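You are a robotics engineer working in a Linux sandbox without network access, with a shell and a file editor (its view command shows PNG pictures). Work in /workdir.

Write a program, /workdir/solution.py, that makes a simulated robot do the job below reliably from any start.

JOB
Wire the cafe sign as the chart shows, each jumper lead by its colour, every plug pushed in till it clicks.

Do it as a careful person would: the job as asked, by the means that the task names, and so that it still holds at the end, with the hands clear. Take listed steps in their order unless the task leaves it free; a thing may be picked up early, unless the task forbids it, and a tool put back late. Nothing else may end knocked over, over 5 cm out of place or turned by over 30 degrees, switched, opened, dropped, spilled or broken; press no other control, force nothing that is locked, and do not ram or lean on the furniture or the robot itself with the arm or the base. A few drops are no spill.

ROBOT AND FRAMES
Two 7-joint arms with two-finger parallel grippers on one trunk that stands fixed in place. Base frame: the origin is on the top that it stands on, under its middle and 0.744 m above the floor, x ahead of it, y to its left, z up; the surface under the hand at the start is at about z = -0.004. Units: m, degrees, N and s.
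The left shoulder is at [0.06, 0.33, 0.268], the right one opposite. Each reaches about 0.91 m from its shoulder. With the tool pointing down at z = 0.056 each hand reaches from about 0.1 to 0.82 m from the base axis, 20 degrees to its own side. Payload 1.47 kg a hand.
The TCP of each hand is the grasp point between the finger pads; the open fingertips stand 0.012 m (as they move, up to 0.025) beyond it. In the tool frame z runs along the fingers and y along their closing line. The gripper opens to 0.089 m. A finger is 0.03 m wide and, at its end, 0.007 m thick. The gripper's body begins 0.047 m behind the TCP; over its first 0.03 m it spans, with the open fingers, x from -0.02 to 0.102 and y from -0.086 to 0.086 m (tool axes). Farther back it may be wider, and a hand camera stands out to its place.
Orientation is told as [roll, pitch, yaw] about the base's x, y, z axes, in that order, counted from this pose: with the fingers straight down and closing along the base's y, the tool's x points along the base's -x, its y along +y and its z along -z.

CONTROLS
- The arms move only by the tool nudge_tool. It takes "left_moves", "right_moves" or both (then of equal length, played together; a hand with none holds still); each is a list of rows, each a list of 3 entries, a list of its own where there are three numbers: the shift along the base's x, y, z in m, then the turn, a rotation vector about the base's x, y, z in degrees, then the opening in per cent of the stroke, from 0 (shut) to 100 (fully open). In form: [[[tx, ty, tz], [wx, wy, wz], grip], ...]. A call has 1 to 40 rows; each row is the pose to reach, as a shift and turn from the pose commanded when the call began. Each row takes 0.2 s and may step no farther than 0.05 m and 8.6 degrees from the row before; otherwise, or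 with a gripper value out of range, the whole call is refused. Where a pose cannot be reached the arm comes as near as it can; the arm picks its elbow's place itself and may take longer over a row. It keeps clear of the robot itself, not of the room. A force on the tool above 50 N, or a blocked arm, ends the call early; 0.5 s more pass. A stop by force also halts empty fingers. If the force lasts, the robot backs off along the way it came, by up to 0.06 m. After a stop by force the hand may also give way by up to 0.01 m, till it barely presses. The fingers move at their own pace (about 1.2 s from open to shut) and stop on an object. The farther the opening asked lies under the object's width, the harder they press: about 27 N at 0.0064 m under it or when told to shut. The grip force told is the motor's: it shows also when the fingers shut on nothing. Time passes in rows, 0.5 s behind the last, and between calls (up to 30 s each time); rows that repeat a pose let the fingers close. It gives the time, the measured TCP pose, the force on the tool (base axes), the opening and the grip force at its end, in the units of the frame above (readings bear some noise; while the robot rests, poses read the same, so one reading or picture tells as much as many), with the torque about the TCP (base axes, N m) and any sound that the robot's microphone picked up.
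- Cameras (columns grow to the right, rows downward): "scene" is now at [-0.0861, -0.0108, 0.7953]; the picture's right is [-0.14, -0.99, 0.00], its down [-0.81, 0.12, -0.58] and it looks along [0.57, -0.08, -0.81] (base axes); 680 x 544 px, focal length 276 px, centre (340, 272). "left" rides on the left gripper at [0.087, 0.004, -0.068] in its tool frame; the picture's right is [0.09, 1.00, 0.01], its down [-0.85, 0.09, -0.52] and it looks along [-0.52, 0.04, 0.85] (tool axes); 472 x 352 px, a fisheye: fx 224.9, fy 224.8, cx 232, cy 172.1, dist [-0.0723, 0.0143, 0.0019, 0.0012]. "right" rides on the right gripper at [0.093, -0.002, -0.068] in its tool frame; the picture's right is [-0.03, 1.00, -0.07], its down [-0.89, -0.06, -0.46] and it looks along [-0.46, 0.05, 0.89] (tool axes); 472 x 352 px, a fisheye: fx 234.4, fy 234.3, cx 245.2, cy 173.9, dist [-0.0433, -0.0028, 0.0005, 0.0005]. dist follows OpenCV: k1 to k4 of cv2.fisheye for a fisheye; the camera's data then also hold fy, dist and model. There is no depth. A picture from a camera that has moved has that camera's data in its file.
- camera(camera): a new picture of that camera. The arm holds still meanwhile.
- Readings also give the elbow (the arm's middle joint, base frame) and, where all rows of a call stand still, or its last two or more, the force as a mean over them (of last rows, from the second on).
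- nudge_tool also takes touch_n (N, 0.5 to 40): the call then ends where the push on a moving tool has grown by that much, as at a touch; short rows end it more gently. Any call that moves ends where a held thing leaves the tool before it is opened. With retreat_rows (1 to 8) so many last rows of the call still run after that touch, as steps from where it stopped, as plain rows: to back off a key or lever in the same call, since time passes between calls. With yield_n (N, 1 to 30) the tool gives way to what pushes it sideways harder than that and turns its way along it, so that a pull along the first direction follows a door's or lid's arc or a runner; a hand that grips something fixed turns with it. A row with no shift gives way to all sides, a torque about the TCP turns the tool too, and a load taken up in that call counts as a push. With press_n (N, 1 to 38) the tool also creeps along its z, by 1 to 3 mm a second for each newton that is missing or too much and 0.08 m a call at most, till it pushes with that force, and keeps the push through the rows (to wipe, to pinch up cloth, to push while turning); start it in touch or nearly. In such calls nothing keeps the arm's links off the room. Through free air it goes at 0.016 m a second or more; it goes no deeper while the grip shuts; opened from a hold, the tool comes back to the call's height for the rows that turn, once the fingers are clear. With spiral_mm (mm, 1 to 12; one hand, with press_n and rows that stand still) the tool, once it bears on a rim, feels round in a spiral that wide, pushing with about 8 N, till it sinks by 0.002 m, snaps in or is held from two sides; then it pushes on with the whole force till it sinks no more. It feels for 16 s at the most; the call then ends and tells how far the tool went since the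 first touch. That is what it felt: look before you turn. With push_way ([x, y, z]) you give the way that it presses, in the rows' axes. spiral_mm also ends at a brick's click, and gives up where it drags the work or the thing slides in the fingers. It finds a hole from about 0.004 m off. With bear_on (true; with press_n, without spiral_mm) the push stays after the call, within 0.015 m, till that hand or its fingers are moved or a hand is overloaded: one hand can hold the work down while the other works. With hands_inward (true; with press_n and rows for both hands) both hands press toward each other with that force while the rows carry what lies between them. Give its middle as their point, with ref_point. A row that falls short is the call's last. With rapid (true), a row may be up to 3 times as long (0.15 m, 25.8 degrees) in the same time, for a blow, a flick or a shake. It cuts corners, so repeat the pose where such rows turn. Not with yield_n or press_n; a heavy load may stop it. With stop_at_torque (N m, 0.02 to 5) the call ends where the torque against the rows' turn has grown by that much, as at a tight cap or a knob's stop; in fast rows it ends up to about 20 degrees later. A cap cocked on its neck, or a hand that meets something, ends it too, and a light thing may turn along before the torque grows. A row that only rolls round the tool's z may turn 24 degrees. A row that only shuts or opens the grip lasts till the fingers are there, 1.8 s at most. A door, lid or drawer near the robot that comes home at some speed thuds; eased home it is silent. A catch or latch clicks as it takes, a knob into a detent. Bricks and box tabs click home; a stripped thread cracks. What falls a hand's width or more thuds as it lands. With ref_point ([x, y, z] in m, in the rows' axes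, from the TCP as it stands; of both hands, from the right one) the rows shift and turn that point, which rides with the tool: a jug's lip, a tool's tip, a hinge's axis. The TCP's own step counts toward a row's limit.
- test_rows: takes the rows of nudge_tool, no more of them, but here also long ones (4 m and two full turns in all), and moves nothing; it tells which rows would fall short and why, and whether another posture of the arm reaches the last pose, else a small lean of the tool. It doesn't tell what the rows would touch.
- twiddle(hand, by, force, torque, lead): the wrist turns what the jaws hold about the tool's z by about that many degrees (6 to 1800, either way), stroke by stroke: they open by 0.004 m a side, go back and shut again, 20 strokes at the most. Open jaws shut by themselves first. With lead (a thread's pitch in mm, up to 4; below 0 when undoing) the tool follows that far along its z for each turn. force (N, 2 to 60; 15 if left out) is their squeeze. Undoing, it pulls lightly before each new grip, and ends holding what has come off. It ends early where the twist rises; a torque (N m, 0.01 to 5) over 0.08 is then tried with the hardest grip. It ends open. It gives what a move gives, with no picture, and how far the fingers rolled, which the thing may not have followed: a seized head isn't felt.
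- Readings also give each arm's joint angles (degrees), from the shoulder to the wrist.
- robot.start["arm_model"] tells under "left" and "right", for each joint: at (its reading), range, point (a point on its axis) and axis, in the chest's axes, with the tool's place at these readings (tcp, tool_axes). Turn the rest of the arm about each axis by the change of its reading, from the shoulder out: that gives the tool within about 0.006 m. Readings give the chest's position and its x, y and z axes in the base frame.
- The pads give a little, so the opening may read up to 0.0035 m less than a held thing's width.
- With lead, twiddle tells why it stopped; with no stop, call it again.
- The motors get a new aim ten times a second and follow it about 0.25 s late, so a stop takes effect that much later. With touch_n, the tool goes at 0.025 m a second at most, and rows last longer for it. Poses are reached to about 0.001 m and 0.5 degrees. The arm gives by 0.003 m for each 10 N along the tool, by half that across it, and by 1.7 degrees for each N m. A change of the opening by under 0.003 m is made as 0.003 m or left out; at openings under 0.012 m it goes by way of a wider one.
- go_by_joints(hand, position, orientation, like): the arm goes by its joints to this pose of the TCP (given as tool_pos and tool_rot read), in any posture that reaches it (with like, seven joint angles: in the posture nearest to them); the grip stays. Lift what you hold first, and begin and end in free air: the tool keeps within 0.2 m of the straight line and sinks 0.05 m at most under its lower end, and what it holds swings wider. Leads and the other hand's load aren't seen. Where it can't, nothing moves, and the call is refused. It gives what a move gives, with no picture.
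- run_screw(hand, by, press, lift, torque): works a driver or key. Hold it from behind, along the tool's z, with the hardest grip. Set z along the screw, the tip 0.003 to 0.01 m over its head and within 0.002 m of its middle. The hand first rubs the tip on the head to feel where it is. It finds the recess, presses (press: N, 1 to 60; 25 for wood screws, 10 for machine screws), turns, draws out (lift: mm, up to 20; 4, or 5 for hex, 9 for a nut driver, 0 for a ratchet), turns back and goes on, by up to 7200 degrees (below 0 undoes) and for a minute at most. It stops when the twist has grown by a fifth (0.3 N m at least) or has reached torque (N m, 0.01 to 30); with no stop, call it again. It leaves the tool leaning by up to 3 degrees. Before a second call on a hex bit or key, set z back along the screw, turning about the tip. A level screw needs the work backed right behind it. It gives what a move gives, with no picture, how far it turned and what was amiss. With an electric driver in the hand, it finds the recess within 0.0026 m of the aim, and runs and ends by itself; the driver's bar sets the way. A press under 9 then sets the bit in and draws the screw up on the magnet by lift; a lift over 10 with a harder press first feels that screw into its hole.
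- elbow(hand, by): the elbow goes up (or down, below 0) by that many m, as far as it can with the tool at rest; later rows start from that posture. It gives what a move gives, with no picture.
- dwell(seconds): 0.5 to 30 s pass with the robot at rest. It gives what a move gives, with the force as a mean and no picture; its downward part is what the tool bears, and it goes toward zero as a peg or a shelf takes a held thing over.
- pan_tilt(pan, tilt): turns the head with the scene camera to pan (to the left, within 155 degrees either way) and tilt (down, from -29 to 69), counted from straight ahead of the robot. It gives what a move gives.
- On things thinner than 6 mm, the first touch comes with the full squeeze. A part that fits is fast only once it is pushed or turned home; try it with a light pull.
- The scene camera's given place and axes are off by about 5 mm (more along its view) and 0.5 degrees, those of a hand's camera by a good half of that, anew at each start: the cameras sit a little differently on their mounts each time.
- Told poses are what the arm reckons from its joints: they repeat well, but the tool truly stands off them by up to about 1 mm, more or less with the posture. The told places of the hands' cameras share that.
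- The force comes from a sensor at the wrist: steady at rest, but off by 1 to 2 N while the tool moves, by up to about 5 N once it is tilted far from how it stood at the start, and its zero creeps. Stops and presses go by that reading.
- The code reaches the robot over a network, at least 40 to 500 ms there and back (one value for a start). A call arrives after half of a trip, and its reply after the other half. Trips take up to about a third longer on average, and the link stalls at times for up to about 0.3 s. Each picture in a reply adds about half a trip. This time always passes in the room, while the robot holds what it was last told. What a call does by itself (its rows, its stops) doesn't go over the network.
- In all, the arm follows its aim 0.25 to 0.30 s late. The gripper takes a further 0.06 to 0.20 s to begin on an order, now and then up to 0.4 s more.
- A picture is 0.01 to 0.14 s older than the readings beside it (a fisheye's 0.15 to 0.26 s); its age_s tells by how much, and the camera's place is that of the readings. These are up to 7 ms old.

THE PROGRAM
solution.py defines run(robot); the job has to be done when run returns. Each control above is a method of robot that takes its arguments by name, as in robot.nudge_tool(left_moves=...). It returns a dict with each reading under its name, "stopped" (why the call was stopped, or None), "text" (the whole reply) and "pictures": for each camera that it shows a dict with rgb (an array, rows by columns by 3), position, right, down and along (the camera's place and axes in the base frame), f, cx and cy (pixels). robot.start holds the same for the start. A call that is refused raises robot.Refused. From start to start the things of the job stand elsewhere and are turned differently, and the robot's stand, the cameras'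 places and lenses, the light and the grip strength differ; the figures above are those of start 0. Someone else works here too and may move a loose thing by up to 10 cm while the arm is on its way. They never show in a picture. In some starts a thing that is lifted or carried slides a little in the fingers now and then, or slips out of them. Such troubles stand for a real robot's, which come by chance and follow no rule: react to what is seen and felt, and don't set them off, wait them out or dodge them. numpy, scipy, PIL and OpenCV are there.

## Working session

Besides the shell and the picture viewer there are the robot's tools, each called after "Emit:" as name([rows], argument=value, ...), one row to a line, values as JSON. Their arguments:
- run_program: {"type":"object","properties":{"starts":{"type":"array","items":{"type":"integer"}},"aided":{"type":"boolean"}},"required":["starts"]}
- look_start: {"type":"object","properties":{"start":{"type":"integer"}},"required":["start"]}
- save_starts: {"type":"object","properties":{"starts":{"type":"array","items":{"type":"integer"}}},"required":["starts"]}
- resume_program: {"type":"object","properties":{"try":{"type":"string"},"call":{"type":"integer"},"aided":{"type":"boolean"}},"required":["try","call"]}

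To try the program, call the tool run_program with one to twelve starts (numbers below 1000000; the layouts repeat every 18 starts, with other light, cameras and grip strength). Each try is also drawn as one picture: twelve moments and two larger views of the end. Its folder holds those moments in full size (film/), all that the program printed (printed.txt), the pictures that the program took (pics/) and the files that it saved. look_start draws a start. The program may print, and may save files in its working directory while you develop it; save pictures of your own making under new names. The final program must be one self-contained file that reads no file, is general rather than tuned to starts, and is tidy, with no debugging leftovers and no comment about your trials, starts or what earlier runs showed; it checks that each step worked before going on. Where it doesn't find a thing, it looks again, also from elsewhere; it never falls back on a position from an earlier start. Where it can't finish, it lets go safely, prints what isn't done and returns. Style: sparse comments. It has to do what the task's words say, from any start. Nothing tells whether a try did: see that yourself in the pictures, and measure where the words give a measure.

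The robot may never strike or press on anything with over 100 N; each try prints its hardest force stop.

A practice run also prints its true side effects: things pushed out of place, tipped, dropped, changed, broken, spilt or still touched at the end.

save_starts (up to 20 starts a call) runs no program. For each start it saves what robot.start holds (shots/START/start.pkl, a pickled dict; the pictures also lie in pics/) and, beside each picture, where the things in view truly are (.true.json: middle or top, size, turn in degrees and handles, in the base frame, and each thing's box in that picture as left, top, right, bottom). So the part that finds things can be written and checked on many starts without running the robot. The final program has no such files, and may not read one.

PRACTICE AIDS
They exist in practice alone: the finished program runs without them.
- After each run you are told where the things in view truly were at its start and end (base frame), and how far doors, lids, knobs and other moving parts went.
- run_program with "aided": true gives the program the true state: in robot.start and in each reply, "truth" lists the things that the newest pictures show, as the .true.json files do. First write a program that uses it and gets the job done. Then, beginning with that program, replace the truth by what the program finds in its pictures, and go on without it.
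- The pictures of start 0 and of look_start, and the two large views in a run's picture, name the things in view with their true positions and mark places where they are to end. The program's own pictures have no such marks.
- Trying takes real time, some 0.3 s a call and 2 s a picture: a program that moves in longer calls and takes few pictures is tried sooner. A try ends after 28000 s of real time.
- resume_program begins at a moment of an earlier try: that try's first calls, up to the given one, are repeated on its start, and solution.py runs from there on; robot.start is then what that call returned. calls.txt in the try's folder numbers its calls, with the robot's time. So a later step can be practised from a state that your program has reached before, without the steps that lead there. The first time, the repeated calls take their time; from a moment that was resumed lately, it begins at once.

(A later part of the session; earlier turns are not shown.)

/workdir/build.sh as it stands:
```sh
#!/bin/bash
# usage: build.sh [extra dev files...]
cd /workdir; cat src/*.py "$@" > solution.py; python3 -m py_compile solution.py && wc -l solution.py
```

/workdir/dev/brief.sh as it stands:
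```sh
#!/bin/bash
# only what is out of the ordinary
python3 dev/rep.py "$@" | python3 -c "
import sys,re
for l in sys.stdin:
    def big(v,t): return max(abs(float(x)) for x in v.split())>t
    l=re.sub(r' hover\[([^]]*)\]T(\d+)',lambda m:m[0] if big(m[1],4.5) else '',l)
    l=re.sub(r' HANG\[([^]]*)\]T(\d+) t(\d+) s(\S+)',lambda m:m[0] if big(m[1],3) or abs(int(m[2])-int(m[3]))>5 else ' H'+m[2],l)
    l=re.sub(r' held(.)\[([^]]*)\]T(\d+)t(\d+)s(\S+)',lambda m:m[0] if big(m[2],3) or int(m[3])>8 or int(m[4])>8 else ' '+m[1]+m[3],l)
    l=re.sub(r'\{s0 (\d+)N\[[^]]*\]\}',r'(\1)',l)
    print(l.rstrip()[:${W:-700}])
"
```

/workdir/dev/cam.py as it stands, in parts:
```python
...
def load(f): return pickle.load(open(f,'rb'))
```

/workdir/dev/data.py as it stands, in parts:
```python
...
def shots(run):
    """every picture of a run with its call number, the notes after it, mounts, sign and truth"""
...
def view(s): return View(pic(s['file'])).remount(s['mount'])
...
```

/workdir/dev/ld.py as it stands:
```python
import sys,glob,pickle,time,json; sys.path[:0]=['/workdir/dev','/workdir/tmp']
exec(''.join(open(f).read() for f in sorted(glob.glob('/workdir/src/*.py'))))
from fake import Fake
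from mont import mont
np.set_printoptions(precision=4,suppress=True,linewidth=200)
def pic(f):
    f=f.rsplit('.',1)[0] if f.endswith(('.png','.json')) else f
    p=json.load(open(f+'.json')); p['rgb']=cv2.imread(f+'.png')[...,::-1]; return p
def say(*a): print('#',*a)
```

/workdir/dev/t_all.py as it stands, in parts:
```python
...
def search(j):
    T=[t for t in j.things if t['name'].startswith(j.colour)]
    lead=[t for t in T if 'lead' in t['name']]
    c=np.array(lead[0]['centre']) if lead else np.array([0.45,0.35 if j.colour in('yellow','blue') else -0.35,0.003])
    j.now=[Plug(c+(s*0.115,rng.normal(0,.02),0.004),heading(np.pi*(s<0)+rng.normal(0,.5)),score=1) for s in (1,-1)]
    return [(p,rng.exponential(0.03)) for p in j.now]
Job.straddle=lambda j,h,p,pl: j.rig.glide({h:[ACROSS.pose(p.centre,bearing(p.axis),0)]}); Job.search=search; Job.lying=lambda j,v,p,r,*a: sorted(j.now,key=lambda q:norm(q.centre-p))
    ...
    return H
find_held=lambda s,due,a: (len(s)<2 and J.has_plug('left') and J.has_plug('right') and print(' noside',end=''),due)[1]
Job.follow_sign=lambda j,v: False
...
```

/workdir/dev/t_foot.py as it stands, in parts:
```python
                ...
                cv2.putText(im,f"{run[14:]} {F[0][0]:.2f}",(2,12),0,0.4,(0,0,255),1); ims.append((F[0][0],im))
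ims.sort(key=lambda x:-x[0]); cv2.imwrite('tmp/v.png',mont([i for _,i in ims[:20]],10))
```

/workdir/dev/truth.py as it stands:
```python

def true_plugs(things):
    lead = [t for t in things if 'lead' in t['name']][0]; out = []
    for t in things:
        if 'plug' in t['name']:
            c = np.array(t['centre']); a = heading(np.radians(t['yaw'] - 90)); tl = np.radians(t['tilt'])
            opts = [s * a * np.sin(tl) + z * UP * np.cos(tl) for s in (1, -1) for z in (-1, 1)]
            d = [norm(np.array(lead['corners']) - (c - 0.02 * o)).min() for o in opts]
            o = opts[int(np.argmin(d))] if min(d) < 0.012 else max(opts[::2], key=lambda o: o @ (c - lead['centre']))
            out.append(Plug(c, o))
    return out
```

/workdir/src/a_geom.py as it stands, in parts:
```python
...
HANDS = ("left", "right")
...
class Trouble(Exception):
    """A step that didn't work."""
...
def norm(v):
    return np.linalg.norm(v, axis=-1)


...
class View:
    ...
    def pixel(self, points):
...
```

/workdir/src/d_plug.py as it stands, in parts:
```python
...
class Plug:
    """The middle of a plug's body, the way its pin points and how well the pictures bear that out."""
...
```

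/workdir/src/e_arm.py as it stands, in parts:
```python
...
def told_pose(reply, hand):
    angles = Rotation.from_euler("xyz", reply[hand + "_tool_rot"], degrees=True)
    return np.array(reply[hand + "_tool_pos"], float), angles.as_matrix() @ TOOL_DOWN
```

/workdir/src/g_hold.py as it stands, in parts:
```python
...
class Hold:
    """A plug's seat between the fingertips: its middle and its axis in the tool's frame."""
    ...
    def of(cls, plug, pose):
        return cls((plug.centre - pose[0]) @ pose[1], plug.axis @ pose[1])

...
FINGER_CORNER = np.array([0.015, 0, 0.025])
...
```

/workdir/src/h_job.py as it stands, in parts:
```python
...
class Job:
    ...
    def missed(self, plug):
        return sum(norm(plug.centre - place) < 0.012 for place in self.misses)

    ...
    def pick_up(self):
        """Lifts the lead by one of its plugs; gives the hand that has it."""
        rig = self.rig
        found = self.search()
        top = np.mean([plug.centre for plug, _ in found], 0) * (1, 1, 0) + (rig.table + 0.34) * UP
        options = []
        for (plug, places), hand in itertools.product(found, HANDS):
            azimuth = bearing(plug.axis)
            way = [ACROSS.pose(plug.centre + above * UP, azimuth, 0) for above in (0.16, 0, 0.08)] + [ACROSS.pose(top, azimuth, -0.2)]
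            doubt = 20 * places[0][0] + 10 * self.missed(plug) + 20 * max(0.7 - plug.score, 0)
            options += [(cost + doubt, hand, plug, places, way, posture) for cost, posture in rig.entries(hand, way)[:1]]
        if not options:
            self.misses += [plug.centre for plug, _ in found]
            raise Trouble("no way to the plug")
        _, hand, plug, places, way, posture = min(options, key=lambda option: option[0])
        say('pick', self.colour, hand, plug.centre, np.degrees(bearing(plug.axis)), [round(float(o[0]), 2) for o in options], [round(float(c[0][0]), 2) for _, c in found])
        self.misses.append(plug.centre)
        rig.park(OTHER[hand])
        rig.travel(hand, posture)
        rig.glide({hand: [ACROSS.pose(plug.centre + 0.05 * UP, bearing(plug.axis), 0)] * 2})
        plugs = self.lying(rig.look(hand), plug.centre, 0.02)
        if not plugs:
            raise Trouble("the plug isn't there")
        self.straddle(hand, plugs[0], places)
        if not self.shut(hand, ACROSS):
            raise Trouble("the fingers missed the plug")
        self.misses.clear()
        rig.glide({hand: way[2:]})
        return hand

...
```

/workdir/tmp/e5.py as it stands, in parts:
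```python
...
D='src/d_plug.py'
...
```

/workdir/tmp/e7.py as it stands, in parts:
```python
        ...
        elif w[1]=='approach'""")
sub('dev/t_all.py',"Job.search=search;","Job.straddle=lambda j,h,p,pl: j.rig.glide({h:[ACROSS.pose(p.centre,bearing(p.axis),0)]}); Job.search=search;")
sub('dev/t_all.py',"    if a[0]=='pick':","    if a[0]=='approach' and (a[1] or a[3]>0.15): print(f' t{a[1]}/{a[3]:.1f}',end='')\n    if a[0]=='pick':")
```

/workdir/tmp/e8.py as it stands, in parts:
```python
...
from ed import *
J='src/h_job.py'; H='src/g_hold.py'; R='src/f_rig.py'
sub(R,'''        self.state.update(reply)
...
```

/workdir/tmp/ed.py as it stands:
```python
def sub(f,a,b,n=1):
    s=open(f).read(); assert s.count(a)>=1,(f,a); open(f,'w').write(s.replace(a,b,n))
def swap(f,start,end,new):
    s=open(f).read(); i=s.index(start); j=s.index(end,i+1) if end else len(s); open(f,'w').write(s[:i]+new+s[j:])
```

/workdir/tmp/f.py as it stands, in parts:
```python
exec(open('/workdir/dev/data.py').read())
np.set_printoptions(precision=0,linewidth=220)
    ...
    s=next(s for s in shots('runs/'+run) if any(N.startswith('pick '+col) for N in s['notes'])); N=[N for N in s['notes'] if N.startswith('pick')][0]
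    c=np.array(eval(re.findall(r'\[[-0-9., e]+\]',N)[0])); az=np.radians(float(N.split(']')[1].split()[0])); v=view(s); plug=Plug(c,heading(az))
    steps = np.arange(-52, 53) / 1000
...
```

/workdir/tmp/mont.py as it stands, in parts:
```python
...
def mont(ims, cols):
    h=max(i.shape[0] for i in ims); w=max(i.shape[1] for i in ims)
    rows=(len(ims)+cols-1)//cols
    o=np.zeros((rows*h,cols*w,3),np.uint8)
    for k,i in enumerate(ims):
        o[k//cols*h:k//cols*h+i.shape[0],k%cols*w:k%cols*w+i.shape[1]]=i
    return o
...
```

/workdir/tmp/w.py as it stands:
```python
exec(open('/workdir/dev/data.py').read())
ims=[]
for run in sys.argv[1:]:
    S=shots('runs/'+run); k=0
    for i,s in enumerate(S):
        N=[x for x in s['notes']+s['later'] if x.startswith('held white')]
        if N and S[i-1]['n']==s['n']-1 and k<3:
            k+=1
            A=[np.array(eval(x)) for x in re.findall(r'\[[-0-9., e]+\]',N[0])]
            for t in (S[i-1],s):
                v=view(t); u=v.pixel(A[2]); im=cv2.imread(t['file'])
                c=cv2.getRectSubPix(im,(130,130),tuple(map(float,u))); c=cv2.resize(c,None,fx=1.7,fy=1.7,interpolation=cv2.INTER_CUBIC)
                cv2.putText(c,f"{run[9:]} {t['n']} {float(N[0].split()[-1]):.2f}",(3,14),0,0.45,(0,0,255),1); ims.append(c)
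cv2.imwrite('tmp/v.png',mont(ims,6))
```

```bash
cd /workdir && python3 - <<'EOF'
exec(open('/workdir/tmp/ed.py').read())
sub('src/h_job.py','''            raise Trouble("the fingers missed the plug")
''','''            raise Trouble("the fingers missed the plug")
        if rig.state[hand + "_opening"] > 0.0148 and self.missed(plug) < 3:
            raise Trouble("the fingers have caught more than the plug")
''')
sub('dev/t_all.py','(p,rng.exponential(0.03))','(p,[(rng.exponential(0.03),0,0)])')
sub('dev/brief.sh',"    print(l.rstrip()","    l=re.sub(r' hover ?\\?','',l); l=re.sub(r' HANG\\? t(\\d+) s0\\.(\\d+)',r' H\\1/\\2',l); l=re.sub(r' held(.)\\?t(\\d+)s(\\S+)',r' \\1\\2/\\3',l); l=l.replace('# trouble ','')\n    print(l.rstrip()")
EOF
./build.sh dev/hooks.py; python3 dev/t_all.py 4 13 | cut -c1-300
```

```text
1719 solution.py
4 0.85 0.30 ++++++ ++++++ + | r FN[105, -75]1 g67 t0/0.2 !! the plug sits badly in the fingers 1623 check | l F1[75, -180]2 g61 !! the plug sits badly in the fingers 1623 check | r F2[60, 150]4 g32 !! the plug sits badly in the fingers 1623 check | l F3[60, 135]3 g34 !! the plug sits badly in the fi
13 0.72 0.40 ++++++ ++++++ + | r FN[105, -75]1 g70 !! the plug sits badly in the fingers 1623 check | l F1[60, -165]2 g84 !! the plug sits badly in the fingers 1623 check | r F2[60, 150]3 g33 !! the plug sits badly in the fingers 1623 check | l F3[60, 150]3 g44 !! the plug sits badly in the fingers 
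```

Emit:
run_program(starts=[5404,5413,5403,5407])

```text
start 5404: the program ran to its end; ended at 1300 s after 670 calls; force stops 0; side effects: none; picture: runs/023_start5404/film.png
truly, at the start (base frame, m): red jumper lead middle [0.385, -0.349, 0.001]; red jumper plug middle [0.5, -0.381, 0.004], turned 62.0 degrees; red jumper plug middle [0.258, -0.374, 0.004], turned 116.0 degrees; yellow jumper lead middle [0.467, 0.395, 0.001]; yellow jumper plug middle [0.586, 0.368, 0.004], turned 89.0 degrees; yellow jumper plug middle [0.347, 0.43, 0.004], turned 76.0 degrees; green jumper lead middle [0.38, -0.403, 0.001]; green jumper plug middle [0.499, -0.426, 0.004], turned 67.0 degrees; green jumper plug middle [0.254, -0.403, 0.004], turned 88.0 degrees; blue jumper lead middle [0.457, 0.272, 0.001]; blue jumper plug middle [0.575, 0.232, 0.004], turned 71.0 degrees; blue jumper plug middle [0.359, 0.336, 0.004], turned 42.0 degrees; white jumper lead middle [0.402, -0.297, 0.001]; white jumper plug middle [0.496, -0.356, 0.004], turned 39.0 degrees; white jumper plug middle [0.279, -0.32, 0.004], turned 115.0 degrees; wiring chart middle [0.192, 0.027, 0.127], turned 78.0 degrees
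truly, at the end (base frame, m): red jumper lead middle [0.511, -0.122, 0.121]; red jumper plug middle [0.497, -0.167, 0.054], turned 14.0 degrees; red jumper plug middle [0.535, -0.09, 0.055], turned -2.0 degrees; yellow jumper lead middle [0.488, -0.113, 0.104]; yellow jumper plug middle [0.542, -0.045, 0.055], turned 164.0 degrees; yellow jumper plug middle [0.421, -0.143, 0.054], turned 127.0 degrees; green jumper lead middle [0.496, -0.026, 0.119]; green jumper plug middle [0.436, -0.056, 0.054], turned -30.0 degrees; green jumper plug middle [0.55, -0.005, 0.055], turned -120.0 degrees; blue jumper lead middle [0.513, 0.038, 0.111]; blue jumper plug middle [0.45, 0.031, 0.054], turned -30.0 degrees; blue jumper plug middle [0.556, 0.033, 0.054], turned -120.0 degrees; white jumper lead middle [0.507, 0.077, 0.116]; white jumper plug middle [0.466, 0.118, 0.054], turned -77.0 degrees; white jumper plug middle [0.563, 0.072, 0.054], turned -120.0 degrees; black parts tray middle [0.392, -0.35, 0.001], turned 83.0 degrees
blue: the plug sits badly in the fingers
white: the plug sits badly in the fingers

start 5413: the program ran to its end; ended at 1020 s after 628 calls; force stops 0; side effects: none; picture: runs/023_start5413/film.png
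truly, at the start (base frame, m): red jumper lead middle [0.452, -0.31, 0.001]; red jumper plug middle [0.575, -0.326, 0.004], turned 93.0 degrees; red jumper plug middle [0.324, -0.3, 0.004], turned 86.0 degrees; yellow jumper lead middle [0.481, 0.349, 0.001]; yellow jumper plug middle [0.605, 0.373, 0.004], turned 112.0 degrees; yellow jumper plug middle [0.37, 0.379, 0.004], turned 58.0 degrees; green jumper lead middle [0.436, -0.413, 0.001]; green jumper plug middle [0.557, -0.389, 0.004], turned 127.0 degrees; green jumper plug middle [0.31, -0.409, 0.004], turned 72.0 degrees; blue jumper lead middle [0.483, 0.302, 0.001]; blue jumper plug middle [0.598, 0.259, 0.004], turned 72.0 degrees; blue jumper plug middle [0.354, 0.301, 0.004], turned 105.0 degrees; white jumper lead middle [0.423, -0.255, 0.001]; white jumper plug middle [0.535, -0.28, 0.004], turned 36.0 degrees; white jumper plug middle [0.298, -0.286, 0.004], turned 116.0 degrees; black parts tray middle [0.432, -0.331, 0.001], turned 85.0 degrees
truly, at the end (base frame, m): red jumper lead middle [0.511, -0.073, 0.112]; red jumper plug middle [0.492, -0.11, 0.051], turned -17.0 degrees; red jumper plug middle [0.52, -0.034, 0.051], turned -16.0 degrees; yellow jumper lead middle [0.474, -0.047, 0.102]; yellow jumper plug middle [0.523, 0.009, 0.051], turned 108.0 degrees; yellow jumper plug middle [0.419, -0.096, 0.051], turned 147.0 degrees; green jumper lead middle [0.484, 0.03, 0.116]; green jumper plug middle [0.424, -0.012, 0.051], turned -1.0 degrees; green jumper plug middle [0.526, 0.046, 0.051], turned 149.0 degrees; blue jumper lead middle [0.481, 0.068, 0.109]; blue jumper plug middle [0.43, 0.07, 0.051], turned -31.0 degrees; blue jumper plug middle [0.528, 0.083, 0.052], turned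 -75.0 degrees; white jumper lead middle [0.488, 0.149, 0.117]; white jumper plug middle [0.436, 0.153, 0.051], turned -69.0 degrees; white jumper plug middle [0.53, 0.119, 0.051], turned -88.0 degrees; beige parts tray middle [0.487, 0.371, 0.001], turned 81.0 degrees

start 5403: the program ran to its end; ended at 989 s after 587 calls; force stops 0; side effects: none; picture: runs/023_start5403/film.png
truly, at the start (base frame, m): red jumper lead middle [0.46, -0.445, 0.003]; red jumper plug middle [0.588, -0.455, 0.007], turned 101.0 degrees; red jumper plug middle [0.362, -0.378, 0.007], turned 40.0 degrees; yellow jumper lead middle [0.471, 0.395, 0.003]; yellow jumper plug middle [0.576, 0.399, 0.007], turned 49.0 degrees; yellow jumper plug middle [0.374, 0.316, 0.007], turned 131.0 degrees; green jumper lead middle [0.467, -0.47, 0.003]; green jumper plug middle [0.594, -0.493, 0.007], turned 81.0 degrees; green jumper plug middle [0.342, -0.468, 0.007], turned 115.0 degrees; blue jumper lead middle [0.464, 0.282, 0.003]; blue jumper plug middle [0.587, 0.329, 0.007], turned 126.0 degrees; blue jumper plug middle [0.337, 0.282, 0.007], turned 87.0 degrees; white jumper lead middle [0.463, -0.352, 0.003]; white jumper plug middle [0.581, -0.387, 0.007], turned 70.0 degrees; white jumper plug middle [0.335, -0.353, 0.007], turned 100.0 degrees; wiring chart middle [0.202, -0.033, 0.129], turned 94.0 degrees
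truly, at the end (base frame, m): red jumper lead middle [0.546, -0.115, 0.12]; red jumper plug middle [0.54, -0.159, 0.056], turned -3.0 degrees; red jumper plug middle [0.566, -0.078, 0.057], turned -1.0 degrees; yellow jumper lead middle [0.513, -0.086, 0.118]; yellow jumper plug middle [0.567, -0.033, 0.057], turned 75.0 degrees; yellow jumper plug middle [0.462, -0.147, 0.057], turned -150.0 degrees; green jumper lead middle [0.513, -0.043, 0.113]; green jumper plug middle [0.464, -0.06, 0.057], turned -81.0 degrees; green jumper plug middle [0.569, 0.007, 0.057], turned -15.0 degrees; blue jumper lead middle [0.522, 0.038, 0.117]; blue jumper plug middle [0.57, 0.046, 0.058], turned 98.0 degrees; blue jumper plug middle [0.466, 0.028, 0.057], turned 150.0 degrees; white jumper lead middle [0.529, 0.102, 0.125]; white jumper plug middle [0.468, 0.117, 0.057], turned -30.0 degrees; white jumper plug middle [0.571, 0.086, 0.057], turned -120.0 degrees; black parts tray middle [0.473, -0.408, 0.004], turned 83.0 degrees

start 5407: the program ran to its end; ended at 1140 s after 667 calls; force stops 0; side effects: none; picture: runs/023_start5407/film.png
truly, at the start (base frame, m): red jumper lead middle [0.434, -0.425, 0.003]; red jumper plug middle [0.558, -0.433, 0.006], turned 83.0 degrees; red jumper plug middle [0.316, -0.4, 0.006], turned 68.0 degrees; yellow jumper lead middle [0.457, 0.382, 0.003]; yellow jumper plug middle [0.533, 0.349, 0.006], turned 28.0 degrees; yellow jumper plug middle [0.351, 0.327, 0.006], turned 126.0 degrees; green jumper lead middle [0.409, -0.476, 0.003]; green jumper plug middle [0.531, -0.487, 0.006], turned 76.0 degrees; green jumper plug middle [0.29, -0.459, 0.006], turned 58.0 degrees; blue jumper lead middle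 [0.419, 0.257, 0.003]; blue jumper plug middle [0.531, 0.314, 0.006], turned 137.0 degrees; blue jumper plug middle [0.316, 0.282, 0.006], turned 31.0 degrees; white jumper lead middle [0.414, -0.36, 0.003]; white jumper plug middle [0.534, -0.318, 0.006], turned 126.0 degrees; white jumper plug middle [0.295, -0.349, 0.006], turned 86.0 degrees; cafe sign board middle [0.449, -0.02, 0.018], turned 82.0 degrees
truly, at the end (base frame, m): red jumper lead middle [0.483, -0.113, 0.113]; red jumper plug middle [0.477, -0.159, 0.052], turned 14.0 degrees; red jumper plug middle [0.51, -0.085, 0.053], turned -16.0 degrees; yellow jumper lead middle [0.457, -0.094, 0.113]; yellow jumper plug middle [0.516, -0.043, 0.053], turned 119.0 degrees; yellow jumper plug middle [0.405, -0.14, 0.054], turned 171.0 degrees; green jumper lead middle [0.476, -0.03, 0.116]; green jumper plug middle [0.415, -0.057, 0.052], turned -30.0 degrees; green jumper plug middle [0.521, -0.006, 0.053], turned -90.0 degrees; blue jumper lead middle [0.474, 0.026, 0.115]; blue jumper plug middle [0.526, 0.031, 0.053], turned 91.0 degrees; blue jumper plug middle [0.427, 0.025, 0.052], turned 84.0 degrees; white jumper lead middle [0.469, 0.081, 0.114]; white jumper plug middle [0.438, 0.108, 0.052], turned -121.0 degrees; white jumper plug middle [0.531, 0.067, 0.053], turned -85.0 degrees; black parts tray middle [0.432, -0.415, 0.003], turned 95.0 degrees
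green: the plug sits badly in the fingers
```

```bash
cd /workdir; cp -r src old/src_c5; sed -i 's/print(.\x27 noside\x27,end=\x27\x27),due)\[1\]/XX/' dev/t_all.py; sed -i "s/,due)\[1\]/,Plug(due.centre,due.axis,score=1))[1]/" dev/t_all.py; W=420 dev/brief.sh runs/023*
```

```text
== runs/023_start5403
red@75 H5/91 H13/87 l3/62 r1/60 (10) l0/77 (12)
yellow@168 H2/70 H8/80 l0/44 r1/55 (11) l0/63 (17)
green@268 tw0.9az-0.7/0.02 tw0.0az-0.7/0.02 H17/76 H13/60 l1/43 r2/52 {s1 15N[-0.1 0.3 -6.6]} l1/41 {s1 16N[0.9 0.2 -8.8]}
blue@379 H5/75 tw0.9az0.0/-0.01 H18/73 l0/56 r1/57 (16) l0/71 (10)
white@479 H7/49 H9/74 l2/32 r2/28 (13) l0/20 {s2 17N[0.7 0.3 -7.7]}
== runs/023_start5404
red@78 touch-3.4[20 0.0] H4/90 H15/83 l1/67 r0/61 (14) l0/72 {N0 16N[0.6 -0.5 -0.5]} {s1 16N[0.2 1.1 -7.6]}
yellow@182 touch-3.6[20 0.0] H6/73 tw0.5az-0.3/-0.06 tw0.0az-0.3/0.09 H17/78 l2/49 r2/52 (18) l0/68 (15)
green@295 H3/71 tw0.0az0.7/-0.03 H12/80 l1/48 r2/58 {s2 16N[-0.5 0.1 -7.2]} l0/54 (17)
blue@399 H4/81 tw0.9az0.0/0.01 tw0.0az-0.3/0.18 H19/60 l4/52 !!463 the plug sits badly in the fingers H16/76 l2/56 r0/59 (15) l0/64 (14)
white@525 H6/45 H9/74 l0/33 r3/24 !!593 the plug sits badly in the fingers tw-0.5az0.7/-0.24 tw0.0az0.7/-0.22 H13/61 l2/32 r0/28 {s1 15N[-0.7 0.6 -9.1]} l1/11 (12)
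== runs/023_start5407
red@77 H5/79 H16/78 l0/59 r1/60 {N0 14N[0.4 -0.1 -0.1]} {N0 15N[-1.0 2.6 0.9]} {N0 16N[0.1 -0.4 -0.5]} {N0 16N[-0.0 -2.7 0.8]} r1/57 {N0 14N[0.4 0.7 -0.1]} {s2 19N[0.7 -2.6 -8.9]} l1/56 (14)
yellow@225 H8/75 H16/78 l2/51 r0/54 (13) l1/63 (16)
green@325 H12/67 tw0.0az0.7/0.02 H14/70 l9/45 !!388 the plug sits badly in the fingers tw0.5az-0.7/-0.37 tw0.0az-0.7/-0.35 H20/70 l2/52 r1/48 (12) l0/66 (13)
blue@455 tw0.0az0.7/0.08 H11/84 tw0.0az-0.3/0.01 H17/78 l4/52 r0/53 (12) l1/70 (15)
white@549 touch-4.1[-10 0.0] tw0.9az0.0/0.17 H21/48 H9/67 FOLLOW 0.5166000127792358 0.0007 l2/45 r1/31 (15) l0/40 (12)
== runs/023_start5413
red@76 H6/81 H19/83 l2/61 r1/51 (8) l0/60 (16)
yellow@171 H7/68 tw0.0az-0.3/-0.04 H17/78 l4/60 r4/41 (13) l1/52 {N0 16N[0.4 0.1 0.7]} {N0 14N[-1.0 -1.8 0.9]} {s1 18N[1.2 2.9 -8.7]}
green@282 H4/59 tw0.0az0.3/-0.01 H11/64 l1/24 r2/49 (15) l0/25 (13)
blue@383 touch-4.0[-30 0.0] H15/67 tw0.9az-0.3/-0.04 tw0.0az-0.3/-0.04 H19/67 l0/53 r2/42 {N0 14N[0.7 0.4 -0.8]} {N0 16N[-0.5 0.6 -0.8]} {s2 15N[0.1 -0.7 -8.5]} l0/59 {s2 17N[1.0 0.2 -7.3]}
white@515 H3/42 tw0.0az0.3/0.01 H18/71 l2/32 r4/30 (15) l0/10 {s3 17N[-0.2 0.4 -8.4]}
```

```bash
cd /workdir && cat > dev/held.py <<'EOF'
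exec(open('/workdir/dev/data.py').read())
ims=[]; rows=[]
for run in sys.argv[1:]:
    S=shots(run)
    for i,s in enumerate(S):
        N=[x for x in s['notes']+s['later'] if x.startswith('held')]
        if not(N and S[i-1]['n']==s['n']-1): continue
        A=[np.array(eval(x)) for x in re.findall(r'\[[-0-9., e]+\]',N[0])]; h=N[0].split()[2]; pose=told_pose(s['state'],h)
        H=Hold.of(Plug(A[0],A[1]),pose); D=Hold.of(Plug(A[2],A[3]),pose); c=FINGER_CORNER-H.centre
        bad=any('badly' in x for x in s['notes']+s['later']); rows.append([-H.upright,1000*c@H.axis,1000*c[0],1000*c[2],1000*norm(H.centre-D.centre)])
        if bad or norm(H.centre-D.centre)>0.006:
            print(run[9:],s['n'],N[0].split()[1],bad,np.round(rows[-1],2),np.round(1000*(H.centre-D.centre),1))
            for t in (S[i-1],s):
                u=view(t).pixel(A[2]); c=cv2.resize(cv2.getRectSubPix(cv2.imread(t['file']),(130,130),tuple(map(float,u))),None,fx=1.5,fy=1.5,interpolation=cv2.INTER_CUBIC)
                cv2.putText(c,f"{run[14:]} {t['n']}",(3,14),0,0.45,(0,0,255),1); ims.append(c)
print(np.percentile(rows,(0,5,50,95,100),0).round(2))
if ims: cv2.imwrite('tmp/v.png',mont(ims[:18],6))
EOF
python3 dev/held.py runs/023*
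```

```text
start5404 462 blue True [ 0.6   4.25 13.89 -4.34  9.17] [-6.3  0.5  6.6]
start5404 592 white True [ 0.7   3.37 13.27 -6.85 10.7 ] [-5.6 -1.   9.1]
start5407 387 green True [0.83 8.1  6.97 4.39 2.29] [ 0.9 -0.1 -2.1]
[[ 0.6   3.37  6.29 -6.85  0.  ]
 [ 0.61  4.41  6.37 -1.76  0.2 ]
 [ 0.66  6.61  7.88  2.19  0.94]
 [ 0.73  8.25 11.02  4.3   3.82]
 [ 0.83  8.79 13.89  4.39 10.7 ]]
```

View /workdir/tmp/v.png

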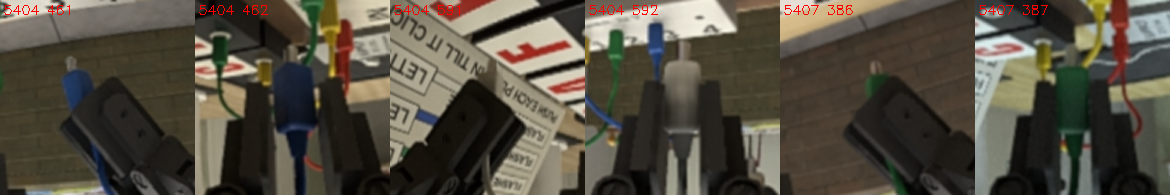

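```bash
cd /workdir && cat > dev/slides.py <<'EOF'
exec(open('/workdir/dev/data.py').read())
for run in sys.argv[1:]:
    log=pickle.load(open(run+'/log.pkl','rb')); last={h:None for h in HANDS}; out=[]
    for n,name,kw,rep in log:
        if isinstance(rep,str) or 'left_tool_pos' not in rep: continue
        for h in HANDS:
            if not(0.009<rep[h+'_opening']<0.021 and rep[h+'_grasp_force']>10): last[h]=None; continue
            p,A=told_pose(rep,h); T=[t for t in rep.get('truth') or [] if 'plug' in t['name'] and norm(t['centre']-p-0.022*A[:,2])<0.025]
            if not T: continue
            c=min(((t['centre']-p)@A for t in T),key=lambda c:abs(c[1])); F=norm(rep[h+'_contact_force'])
            if last[h] is not None and norm(c-last[h][0])>0.0025 and max(F,last[h][1])<5: out.append(f"{n}{h[0]}{np.round(1000*(c-last[h][0])).astype(int).tolist()}")
            last[h]=(c,F)
    print(run[5:],*out[:8])
EOF
python3 dev/slides.py runs/01[6-9]* runs/02[0-2]*
```

```text
Traceback (most recent call last):
  File "/workdir/dev/slides.py", line 3, in <module>
    log=pickle.load(open(run+'/log.pkl','rb')); last={h:None for h in HANDS}; out=[]
                    ~~~~^^^^^^^^^^^^^^^^^^^^^
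FileNotFoundError: [Errno 2] No such file or directory: 'runs/016_start1/log.pkl'
```

```bash
cd /workdir && python3 dev/slides.py $(ls runs/*/log.pkl | xargs -n1 dirname | grep -v "^runs/023") 2>&1 | awk 'NF>1' | cut -c1-200; ls runs/*/log.pkl | wc -l
```

```text
014_start3 271r[0, -2, 2]
020_start17 225r[-4, 0, 3]
021_start3007 241r[-3, 0, 2]
022_start2 764r[-2, 0, 2]
51
```

Emit:
run_program(starts=[5402,5408,5410,5411,5412,5414])

```text
start 5402: the program ran to its end; ended at 971 s after 565 calls; force stops 0; side effects: none; picture: runs/024_start5402/film.png
truly, at the start (base frame, m): red jumper lead middle [0.459, -0.294, 0.005]; red jumper plug middle [0.55, -0.365, 0.007], turned 39.0 degrees; red jumper plug middle [0.333, -0.286, 0.008], turned 109.0 degrees; yellow jumper lead middle [0.459, 0.406, 0.004]; yellow jumper plug middle [0.581, 0.377, 0.007], turned 101.0 degrees; yellow jumper plug middle [0.344, 0.463, 0.007], turned 69.0 degrees; green jumper lead middle [0.431, -0.374, 0.004]; green jumper plug middle [0.552, -0.405, 0.007], turned 79.0 degrees; green jumper plug middle [0.305, -0.354, 0.007], turned 83.0 degrees; blue jumper lead middle [0.447, 0.307, 0.004]; blue jumper plug middle [0.57, 0.33, 0.007], turned 117.0 degrees; blue jumper plug middle [0.319, 0.284, 0.007], turned 106.0 degrees; white jumper lead middle [0.44, -0.278, 0.005]; white jumper plug middle [0.566, -0.262, 0.008], turned 119.0 degrees; white jumper plug middle [0.328, -0.232, 0.008], turned 42.0 degrees; black parts tray middle [0.44, -0.328, 0.004], turned 84.0 degrees
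truly, at the end (base frame, m): red jumper lead middle [0.521, -0.068, 0.116]; red jumper plug middle [0.509, -0.096, 0.057], turned -60.0 degrees; red jumper plug middle [0.533, -0.015, 0.056], turned 19.0 degrees; yellow jumper lead middle [0.485, -0.036, 0.111]; yellow jumper plug middle [0.533, 0.031, 0.056], turned 109.0 degrees; yellow jumper plug middle [0.431, -0.086, 0.057], turned 120.0 degrees; green jumper lead middle [0.486, 0.041, 0.121]; green jumper plug middle [0.431, 0.001, 0.057], turned -30.0 degrees; green jumper plug middle [0.533, 0.07, 0.057], turned -120.0 degrees; blue jumper lead middle [0.48, 0.093, 0.115]; blue jumper plug middle [0.533, 0.108, 0.057], turned 106.0 degrees; blue jumper plug middle [0.431, 0.088, 0.057], turned 101.0 degrees; white jumper lead middle [0.492, 0.155, 0.124]; white jumper plug middle [0.43, 0.176, 0.057], turned -30.0 degrees; white jumper plug middle [0.533, 0.147, 0.056], turned -120.0 degrees; beige parts tray middle [0.462, 0.374, 0.004], turned 90.0 degrees

start 5408: the program ran to its end; ended at 1609 s after 1015 calls; force stops 0; side effects: none; picture: runs/024_start5408/film.png
truly, at the start (base frame, m): red jumper lead middle [0.432, -0.318, 0.004]; red jumper plug middle [0.54, -0.26, 0.007], turned 108.0 degrees; red jumper plug middle [0.324, -0.379, 0.007], turned 115.0 degrees; yellow jumper lead middle [0.33, 0.456, 0.004]; yellow jumper plug middle [0.438, 0.476, 0.007], turned 77.0 degrees; yellow jumper plug middle [0.22, 0.404, 0.007], turned 112.0 degrees; green jumper lead middle [0.459, -0.335, 0.004]; green jumper plug middle [0.569, -0.323, 0.007], turned 81.0 degrees; green jumper plug middle [0.363, -0.412, 0.007], turned 138.0 degrees; blue jumper lead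 middle [0.352, 0.354, 0.004]; blue jumper plug middle [0.472, 0.37, 0.007], turned 109.0 degrees; blue jumper plug middle [0.229, 0.353, 0.007], turned 85.0 degrees; white jumper lead middle [0.455, -0.231, 0.004]; white jumper plug middle [0.574, -0.228, 0.007], turned 79.0 degrees; white jumper plug middle [0.334, -0.246, 0.007], turned 82.0 degrees; black parts tray middle [0.451, -0.298, 0.004], turned 104.0 degrees
truly, at the end (base frame, m): red jumper lead middle [0.518, 0.011, 0.121]; red jumper plug middle [0.518, -0.033, 0.057], turned -29.0 degrees; red jumper plug middle [0.529, 0.051, 0.056], turned 18.0 degrees; yellow jumper lead middle [0.484, 0.026, 0.112]; yellow jumper plug middle [0.521, 0.095, 0.056], turned 120.0 degrees; yellow jumper plug middle [0.44, -0.036, 0.056], turned 157.0 degrees; green jumper lead middle [0.475, 0.089, 0.118]; green jumper plug middle [0.426, 0.05, 0.056], turned -32.0 degrees; green jumper plug middle [0.515, 0.134, 0.056], turned -105.0 degrees; blue jumper lead middle [0.462, 0.15, 0.114]; blue jumper plug middle [0.509, 0.172, 0.057], turned 123.0 degrees; blue jumper plug middle [0.411, 0.136, 0.056], turned 150.0 degrees; white jumper lead middle [0.456, 0.208, 0.122]; white jumper plug middle [0.397, 0.222, 0.057], turned 24.0 degrees; white jumper plug middle [0.501, 0.209, 0.057], turned -120.0 degrees; beige parts tray middle [0.328, 0.434, 0.004], turned 96.0 degrees
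white: the plug doesn't click in
white: the plug sits badly in the fingers

start 5410: the program ran to its end; ended at 1117 s after 642 calls; force stops 0; side effects: none; picture: runs/024_start5410/film.png
truly, at the start (base frame, m): red jumper lead middle [0.447, -0.387, -0.002]; red jumper plug middle [0.568, -0.371, 0.002], turned 93.0 degrees; red jumper plug middle [0.354, -0.358, 0.002], turned 27.0 degrees; yellow jumper lead middle [0.451, 0.363, -0.002]; yellow jumper plug middle [0.562, 0.425, 0.002], turned 123.0 degrees; yellow jumper plug middle [0.341, 0.318, 0.002], turned 122.0 degrees; green jumper lead middle [0.431, -0.443, -0.002]; green jumper plug middle [0.554, -0.417, 0.002], turned 123.0 degrees; green jumper plug middle [0.32, -0.408, 0.002], turned 72.0 degrees; blue jumper lead middle [0.453, 0.274, -0.002]; blue jumper plug middle [0.563, 0.336, 0.002], turned 140.0 degrees; blue jumper plug middle [0.332, 0.275, 0.002], turned 81.0 degrees; white jumper lead middle [0.425, -0.3, -0.002]; white jumper plug middle [0.55, -0.293, 0.002], turned 98.0 degrees; white jumper plug middle [0.309, -0.277, 0.002], turned 87.0 degrees; cafe sign board middle [0.493, -0.028, 0.015], turned 89.0 degrees
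truly, at the end (base frame, m): red jumper lead middle [0.557, -0.126, 0.118]; red jumper plug middle [0.539, -0.171, 0.051], turned 28.0 degrees; red jumper plug middle [0.565, -0.089, 0.052], turned 0.0 degrees; yellow jumper lead middle [0.516, -0.105, 0.097]; yellow jumper plug middle [0.566, -0.044, 0.051], turned 91.0 degrees; yellow jumper plug middle [0.46, -0.159, 0.052], turned -179.0 degrees; green jumper lead middle [0.512, -0.053, 0.108]; green jumper plug middle [0.462, -0.071, 0.052], turned -73.0 degrees; green jumper plug middle [0.567, -0.004, 0.051], turned -15.0 degrees; blue jumper lead middle [0.524, 0.046, 0.092]; blue jumper plug middle [0.464, 0.017, 0.052], turned -30.0 degrees; blue jumper plug middle [0.568, 0.035, 0.051], turned -120.0 degrees; white jumper lead middle [0.512, 0.085, 0.115]; white jumper plug middle [0.466, 0.105, 0.051], turned -73.0 degrees; white jumper plug middle [0.569, 0.074, 0.052], turned -30.0 degrees; black parts tray middle [0.436, -0.364, -0.002], turned 89.0 degrees
blue: the plug sits badly in the fingers

start 5411: the program ran to its end; ended at 955 s after 592 calls; force stops 0; side effects: none; picture: runs/024_start5411/film.png
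truly, at the start (base frame, m): red jumper lead middle [0.49, -0.346, -0.003]; red jumper plug middle [0.609, -0.314, 0.001], turned 87.0 degrees; red jumper plug middle [0.37, -0.377, 0.001], turned 97.0 degrees; yellow jumper lead middle [0.411, 0.432, -0.002]; yellow jumper plug middle [0.521, 0.447, 0.002], turned 49.0 degrees; yellow jumper plug middle [0.302, 0.363, 0.001], turned 124.0 degrees; green jumper lead middle [0.489, -0.423, -0.003]; green jumper plug middle [0.617, -0.405, 0.001], turned 101.0 degrees; green jumper plug middle [0.366, -0.412, 0.001], turned 70.0 degrees; blue jumper lead middle [0.44, 0.351, -0.003]; blue jumper plug middle [0.56, 0.38, 0.001], turned 122.0 degrees; blue jumper plug middle [0.314, 0.315, 0.001], turned 111.0 degrees; white jumper lead middle [0.491, -0.279, -0.002]; white jumper plug middle [0.614, -0.277, 0.001], turned 68.0 degrees; white jumper plug middle [0.369, -0.294, 0.001], turned 111.0 degrees; cafe sign board middle [0.457, -0.012, 0.014], turned 97.0 degrees
truly, at the end (base frame, m): red jumper lead middle [0.53, -0.116, 0.109]; red jumper plug middle [0.524, -0.149, 0.051], turned -61.0 degrees; red jumper plug middle [0.538, -0.063, 0.051], turned 25.0 degrees; yellow jumper lead middle [0.491, -0.082, 0.11]; yellow jumper plug middle [0.532, -0.017, 0.052], turned 75.0 degrees; yellow jumper plug middle [0.444, -0.148, 0.052], turned -150.0 degrees; green jumper lead middle [0.482, -0.009, 0.117]; green jumper plug middle [0.528, 0.022, 0.052], turned 90.0 degrees; green jumper plug middle [0.433, -0.06, 0.052], turned 164.0 degrees; blue jumper lead middle [0.478, 0.048, 0.107]; blue jumper plug middle [0.421, 0.029, 0.051], turned -29.0 degrees; blue jumper plug middle [0.523, 0.062, 0.051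], turned -105.0 degrees; white jumper lead middle [0.455, 0.118, 0.112]; white jumper plug middle [0.41, 0.117, 0.052], turned -77.0 degrees; white jumper plug middle [0.517, 0.101, 0.052], turned -30.0 degrees; beige parts tray middle [0.415, 0.389, -0.002], turned 97.0 degrees

start 5412: the program ran to its end; ended at 2435 s after 1231 calls; force stops 0; side effects: none; picture: runs/024_start5412/film.png
truly, at the start (base frame, m): red jumper lead middle [0.482, -0.394, 0.003]; red jumper plug middle [0.605, -0.411, 0.007], turned 70.0 degrees; red jumper plug middle [0.354, -0.392, 0.007], turned 89.0 degrees; yellow jumper lead middle [0.446, 0.348, 0.003]; yellow jumper plug middle [0.568, 0.378, 0.007], turned 104.0 degrees; yellow jumper plug middle [0.333, 0.364, 0.007], turned 64.0 degrees; green jumper lead middle [0.513, -0.455, 0.003]; green jumper plug middle [0.625, -0.435, 0.007], turned 75.0 degrees; green jumper plug middle [0.399, -0.498, 0.007], turned 101.0 degrees; blue jumper lead middle [0.443, 0.272, 0.003]; blue jumper plug middle [0.568, 0.286, 0.007], turned 95.0 degrees; blue jumper plug middle [0.325, 0.289, 0.007], turned 61.0 degrees; white jumper lead middle [0.476, -0.319, 0.003]; white jumper plug middle [0.601, -0.33, 0.007], turned 82.0 degrees; white jumper plug middle [0.366, -0.366, 0.007], turned 150.0 degrees; wiring chart middle [0.173, -0.022, 0.13], turned 93.0 degrees
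truly, at the end (base frame, m): red jumper lead middle [0.511, -0.134, 0.115]; red jumper plug middle [0.533, -0.112, 0.053], turned 119.0 degrees; red jumper plug middle [0.517, -0.191, 0.053], turned -151.0 degrees; yellow jumper lead middle [0.485, -0.128, 0.112]; yellow jumper plug middle [0.528, -0.069, 0.054], turned 111.0 degrees; yellow jumper plug middle [0.442, -0.189, 0.054], turned -180.0 degrees; green jumper lead middle [0.482, -0.059, 0.118]; green jumper plug middle [0.524, -0.032, 0.053], turned 75.0 degrees; green jumper plug middle [0.434, -0.106, 0.053], turned 165.0 degrees; blue jumper lead middle [0.477, -0.01, 0.114]; blue jumper plug middle [0.426, -0.024, 0.054], turned 150.0 degrees; white jumper lead middle [0.378, 0.075, 0.043]; white jumper plug middle [0.448, 0.082, 0.019], turned 30.0 degrees; white jumper plug middle [0.418, 0.018, 0.046], turned 96.0 degrees; black parts tray middle [0.478, -0.407, 0.004], turned 97.0 degrees; beige parts tray middle [0.447, 0.345, 0.004], turned 84.0 degrees
white: the hanging plug can't be caught
white: the hanging plug can't be caught
white: the hanging plug can't be caught
white: the hanging plug can't be caught
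white: the hanging plug can't be caught
white: no way to the plug
white: no way to the plug
white: no way to the plug
white: no way to the plug
white: no way to the plug
white: no way to the plug
white: no way to the plug
white: no way to the plug
white: no way to the plug
white: no way to the plug
Not done: the white lead isn't in LETTER E.
Not done: the white lead isn't in FLASHER 4.

start 5414: the program ran to its end; ended at 1131 s after 577 calls; force stops 0; side effects: none; picture: runs/024_start5414/film.png
truly, at the start (base frame, m): red jumper lead middle [0.47, -0.418, 0.007]; red jumper plug middle [0.588, -0.374, 0.009], turned 138.0 degrees; red jumper plug middle [0.348, -0.4, 0.009], turned 71.0 degrees; yellow jumper lead middle [0.408, 0.327, 0.005]; yellow jumper plug middle [0.508, 0.403, 0.009], turned 131.0 degrees; yellow jumper plug middle [0.301, 0.316, 0.009], turned 67.0 degrees; green jumper lead middle [0.473, -0.425, 0.005]; green jumper plug middle [0.583, -0.441, 0.009], turned 65.0 degrees; green jumper plug middle [0.354, -0.437, 0.009], turned 92.0 degrees; blue jumper lead middle [0.407, 0.284, 0.005]; blue jumper plug middle [0.511, 0.264, 0.009], turned 33.0 degrees; blue jumper plug middle [0.286, 0.253, 0.009], turned 104.0 degrees; white jumper lead middle [0.461, -0.334, 0.005]; white jumper plug middle [0.585, -0.302, 0.009], turned 105.0 degrees; white jumper plug middle [0.341, -0.336, 0.009], turned 78.0 degrees; cafe sign board middle [0.476, 0.011, 0.022], turned 96.0 degrees
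truly, at the end (base frame, m): red jumper lead middle [0.54, -0.076, 0.12]; red jumper plug middle [0.541, -0.126, 0.06], turned -5.0 degrees; red jumper plug middle [0.556, -0.041, 0.059], turned -1.0 degrees; yellow jumper lead middle [0.506, -0.062, 0.118]; yellow jumper plug middle [0.551, 0.005, 0.059], turned 116.0 degrees; yellow jumper plug middle [0.461, -0.125, 0.06], turned -165.0 degrees; green jumper lead middle [0.502, 0.016, 0.124]; green jumper plug middle [0.547, 0.044, 0.06], turned 74.0 degrees; green jumper plug middle [0.451, -0.036, 0.06], turned 165.0 degrees; blue jumper lead middle [0.501, 0.061, 0.123]; blue jumper plug middle [0.542, 0.083, 0.059], turned 60.0 degrees; blue jumper plug middle [0.441, 0.052, 0.06], turned 164.0 degrees; white jumper lead middle [0.492, 0.13, 0.129]; white jumper plug middle [0.432, 0.14, 0.059], turned -31.0 degrees; white jumper plug middle [0.537, 0.121, 0.059], turned -120.0 degrees; black parts tray middle [0.479, -0.36, 0.006], turned 93.0 degrees
```

```bash
cd /workdir; W=1100 dev/brief.sh runs/024_start54{08,12} --white;  W=1000 dev/brief.sh runs/024* | grep -v "^white" | grep "N[0-9] \|!!\|==\|touch" | cut -c1-260; grep "^# hang white" runs/024_start5412/trace.txt | head -8 | cut -c14-; grep -B1 "^# hang white" runs/024_start5412/trace.txt | grep camera | cut -d' ' -f1 | head -12 | tr '\n' ' '
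```

```text
== runs/024_start5408
white@499 touch-3.1[-5.0 0.0] H5/49 tw0.0az0.3/-0.01 H11/71 FOLLOW 0.4893999993801117 0.0012 l1/43 r1/22 {N0 16N[-0.1 0.6 1.3]} {N0 15N[2.7 -0.7 1.5]} {N0 15N[-2.7 0.5 1.5]} {N0 16N[-0.6 -2.2 1.5]} r1/31 {N0 16N[-0.0 0.0 3.2]} {N0 16N[2.4 -0.3 3.4]} {N0 15N[-2.6 1.0 3.0]} {N0 16N[-2.0 -1.1 3.2]} {N0 16N[-0.7 2.9 3.0]} {N0 16N[0.5 -3.1 3.2]} {N0 14N[-5.1 1.2 3.1]} {N0 15N[5.0 -1.8 3.0]} r3/28 {N0 15N[0.1 0.2 2.8]} {N0 18N[-2.8 1.3 2.7]} {N0 15N[3.6 -0.7 2.9]} {N0 16N[-2.2 -0.7 2.9]} {N0 15N[1.1 -2.6 2.8]} {N0 17N[-0.6 3.8 2.7]} {N0 15N[2.5 2.7 2.8]} {N0 16N[-5.7 0.6 2.8]} {N0 16N[5.2 -3.2 2.8]} {N0 16N[-4.1 4.1 2.7]} {N0 15N[7.4 -0.3 2.4]} {N0 15N[6.0 1.0 2.7]} {N0 17N[-2.3 -4.0 2.5]} {N0 14N[-5.1 -2.8 2.5]} !!854 the plug doesn't click in tw-0.9az0.7/-0.28 tw0.0az0.7/-0.33 H19/46 FOLLOW 0.48989999294281006 0.0017 l1/44 r2/28 {N0 14N[0.6 1.2 1.8]} {N0 14N[-1.3 -0.6 2.0]} {N0 15N[2.6 -0.7 1.9]} {N0 15N[-3.2 2.1 1.8]} FOLLOW 0.5681999921798706 0.0021 r16/27 !!940 the plug sits badly in the fingers tw0.0az-0.7/0.20 H17/58 FOLLOW 0.49070000648498535 0.0014 l1/41 r2/26 {s2 17N[0.9 0.7 -11]
== runs/024_start5412
white@518 H5/44 tw0.5az0.0/-0.87 H62/22 tw-0.5az0.7/0.21 H62/24 tw-0.5az0.7/0.20 H60/24 !!619 the hanging plug can't be caught tw-0.9az0.7/0.52 tw0.5az0.7/-0.63 tw0.5az0.7/-0.62 H61/24 tw-0.5az0.7/0.19 H62/25 !!677 the hanging plug can't be caught tw-0.5az0.7/0.20 H62/24 tw0.9az0.0/-0.84 H62/23 tw-0.9az0.7/0.52 H61/23 !!736 the hanging plug can't be caught tw-0.5az0.7/0.24 H61/19 tw0.9az0.0/-0.84 tw-0.9az0.7/0.52 H61/25 tw0.9az0.0/-0.84 !!794 the hanging plug can't be caught tw-0.5az0.7/0.19 H61/24 tw0.9az0.0/-0.83 tw-0.9az0.7/-0.17 H62/25 tw0.9az0.0/-0.85 !!852 the hanging plug can't be caught !!884 no way to the plug !!898 no way to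 the plug !!919 no way to the plug !!973 no way to the plug !!1026 no way to the plug !!1046 no way to the plug !!1100 no way to the plug !!1153 no way to the plug !!1173 no way to the plug !!1227 no way to the plug
== runs/024_start5402
== runs/024_start5408
red@78 H5/88 H17/77 l0/77 r0/60 {N0 16N[0.6 0.9 -0.4]} (16) l0/74 {s2 16N[1.0 0.0 -7.0]}
blue@388 touch-2.2[0.0 3.0] H3/77 tw0.9az-0.3/0.01 tw0.0az-0.3/0.03 H20/87 l5/57 r2/57 {N0 16N[0.2 0.4 -0.3]} (16) l0/77 (11)
== runs/024_start5410
red@75 H8/89 H17/77 l4/62 r1/56 {N0 16N[0.4 -0.1 -1.3]} (17) l1/67 {s1 16N[-0.5 1.0 -7.8]}
blue@380 H7/75 tw0.9az0.0/0.00 tw0.0az-0.3/0.16 H18/66 l11/57 !!453 the plug sits badly in the fingers tw0.0az-0.3/0.17 H21/86 l1/62 r3/64 (10) l1/78 (12)
== runs/024_start5411
== runs/024_start5412
red@79 touch8.5[15 0.0] touch-3.7[20 6.0] H1/91 tw0.0az0.3/0.08 H13/85 l0/63 r1/59 (16) l1/69 {N0 16N[0.1 0.2 -0.7]} {N0 15N[1.2 -2.1 -0.6]} {s1 16N[-1.6 2.2 -8.7]}
green@304 H10/59 tw0.0az0.7/0.03 H14/64 l2/20 r1/31 {N0 17N[0.7 -0.1 0.6]} (16) l0/22 (13)
== runs/024_start5414
yellow@170 H5/74 tw0.0az-0.3/-0.03 H15/77 l4/50 r0/51 {N0 14N[-0.1 1.0 -0.9]} (16) l0/65 (8)
2 [0.44, 0.02, 0.1919] [0.4336, -0.0033, 0.1984] [0.1267, 0.1363, -0.9825] 0.5485
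3 [0.44, 0.02, 0.1919] [0.4328, -0.0057, 0.1969] [0.0753, 0.0237, -0.9969] 0.4384
2 [0.44, 0.02, 0.1919] [0.4275, 0.0407, 0.1695] [0.3388, -0.8085, -0.4813] 0.3497
2 [0.44, 0.02, 0.1919] [0.4257, 0.0429, 0.1716] [0.3652, -0.8023, -0.4722] 0.3517
3 [0.44, 0.02, 0.1919] [0.4291, 0.043, 0.1717] [0.3852, -0.7906, -0.476] 0.2184
2 [0.44, 0.02, 0.1919] [0.4251, 0.0437, 0.1714] [0.3738, -0.8011, -0.4674] 0.3445
2 [0.44, 0.02, 0.1919] [0.4247, 0.0445, 0.172] [0.369, -0.8026, -0.4687] 0.3519
3 [0.44, 0.02, 0.1919] [0.4257, 0.0423, 0.1707] [0.3595, -0.8045, -0.4727] 0.2385
554 557 569 578 581 588 597 600 607 616 619 628 
```

```bash
cd /workdir && cat > tmp/h.py <<'EOF'
exec(open('/workdir/dev/data.py').read())
S={s['n']:s for s in shots('runs/024_start5412')}; ims=[]
for n in (566,569,581):
    s=S[n]; im=cv2.imread(s['file']); v=view(s)
    for p,c in (([0.4275,0.0407,0.1695],(0,0,255)),([0.44,0.02,0.1919],(0,255,0))): cv2.circle(im,tuple(v.pixel(np.array(p)).round().astype(int).tolist()),14,c,1)
    ims.append(im[:,20:-20])
cv2.imwrite('tmp/v2.png',mont(ims,3))
EOF
python3 tmp/h.py; python3 dev/held.py runs/024_start5408 runs/024_start5410; sed -i 's/k<3/k<6/' tmp/w.py; python3 tmp/w.py 024_start5408; python3 -c "
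import cv2,numpy as np
a,b=cv2.imread('tmp/v2.png'),cv2.imread('tmp/v.png'); w=min(a.shape[1],b.shape[1]); cv2.imwrite('tmp/v.png',np.vstack([a[:,:w],b[:,:w]]))"
```

```text
start5408 706 white False [ 0.62  8.63 17.93 -2.12 18.81] [-14.8  -0.2  11.6]
start5408 890 white False [ 0.61  8.15 16.67 -1.78 10.54] [-9.6 -0.2  4.5]
start5408 939 white True [ 0.33  4.03 18.02 -1.93  1.36] [-1.3  0.1 -0.2]
start5410 452 blue True [ 0.48  1.58 15.06 -6.1  11.16] [-7.4 -0.   8.4]
[[ 0.33  1.58  2.99 -6.1   0.22]
 [ 0.57  3.8   4.9  -1.96  0.28]
 [ 0.65  6.38  7.98  1.76  1.07]
 [ 0.72  8.52 16.86  4.64 10.63]
 [ 0.75  9.34 18.02  9.5  18.81]]
```

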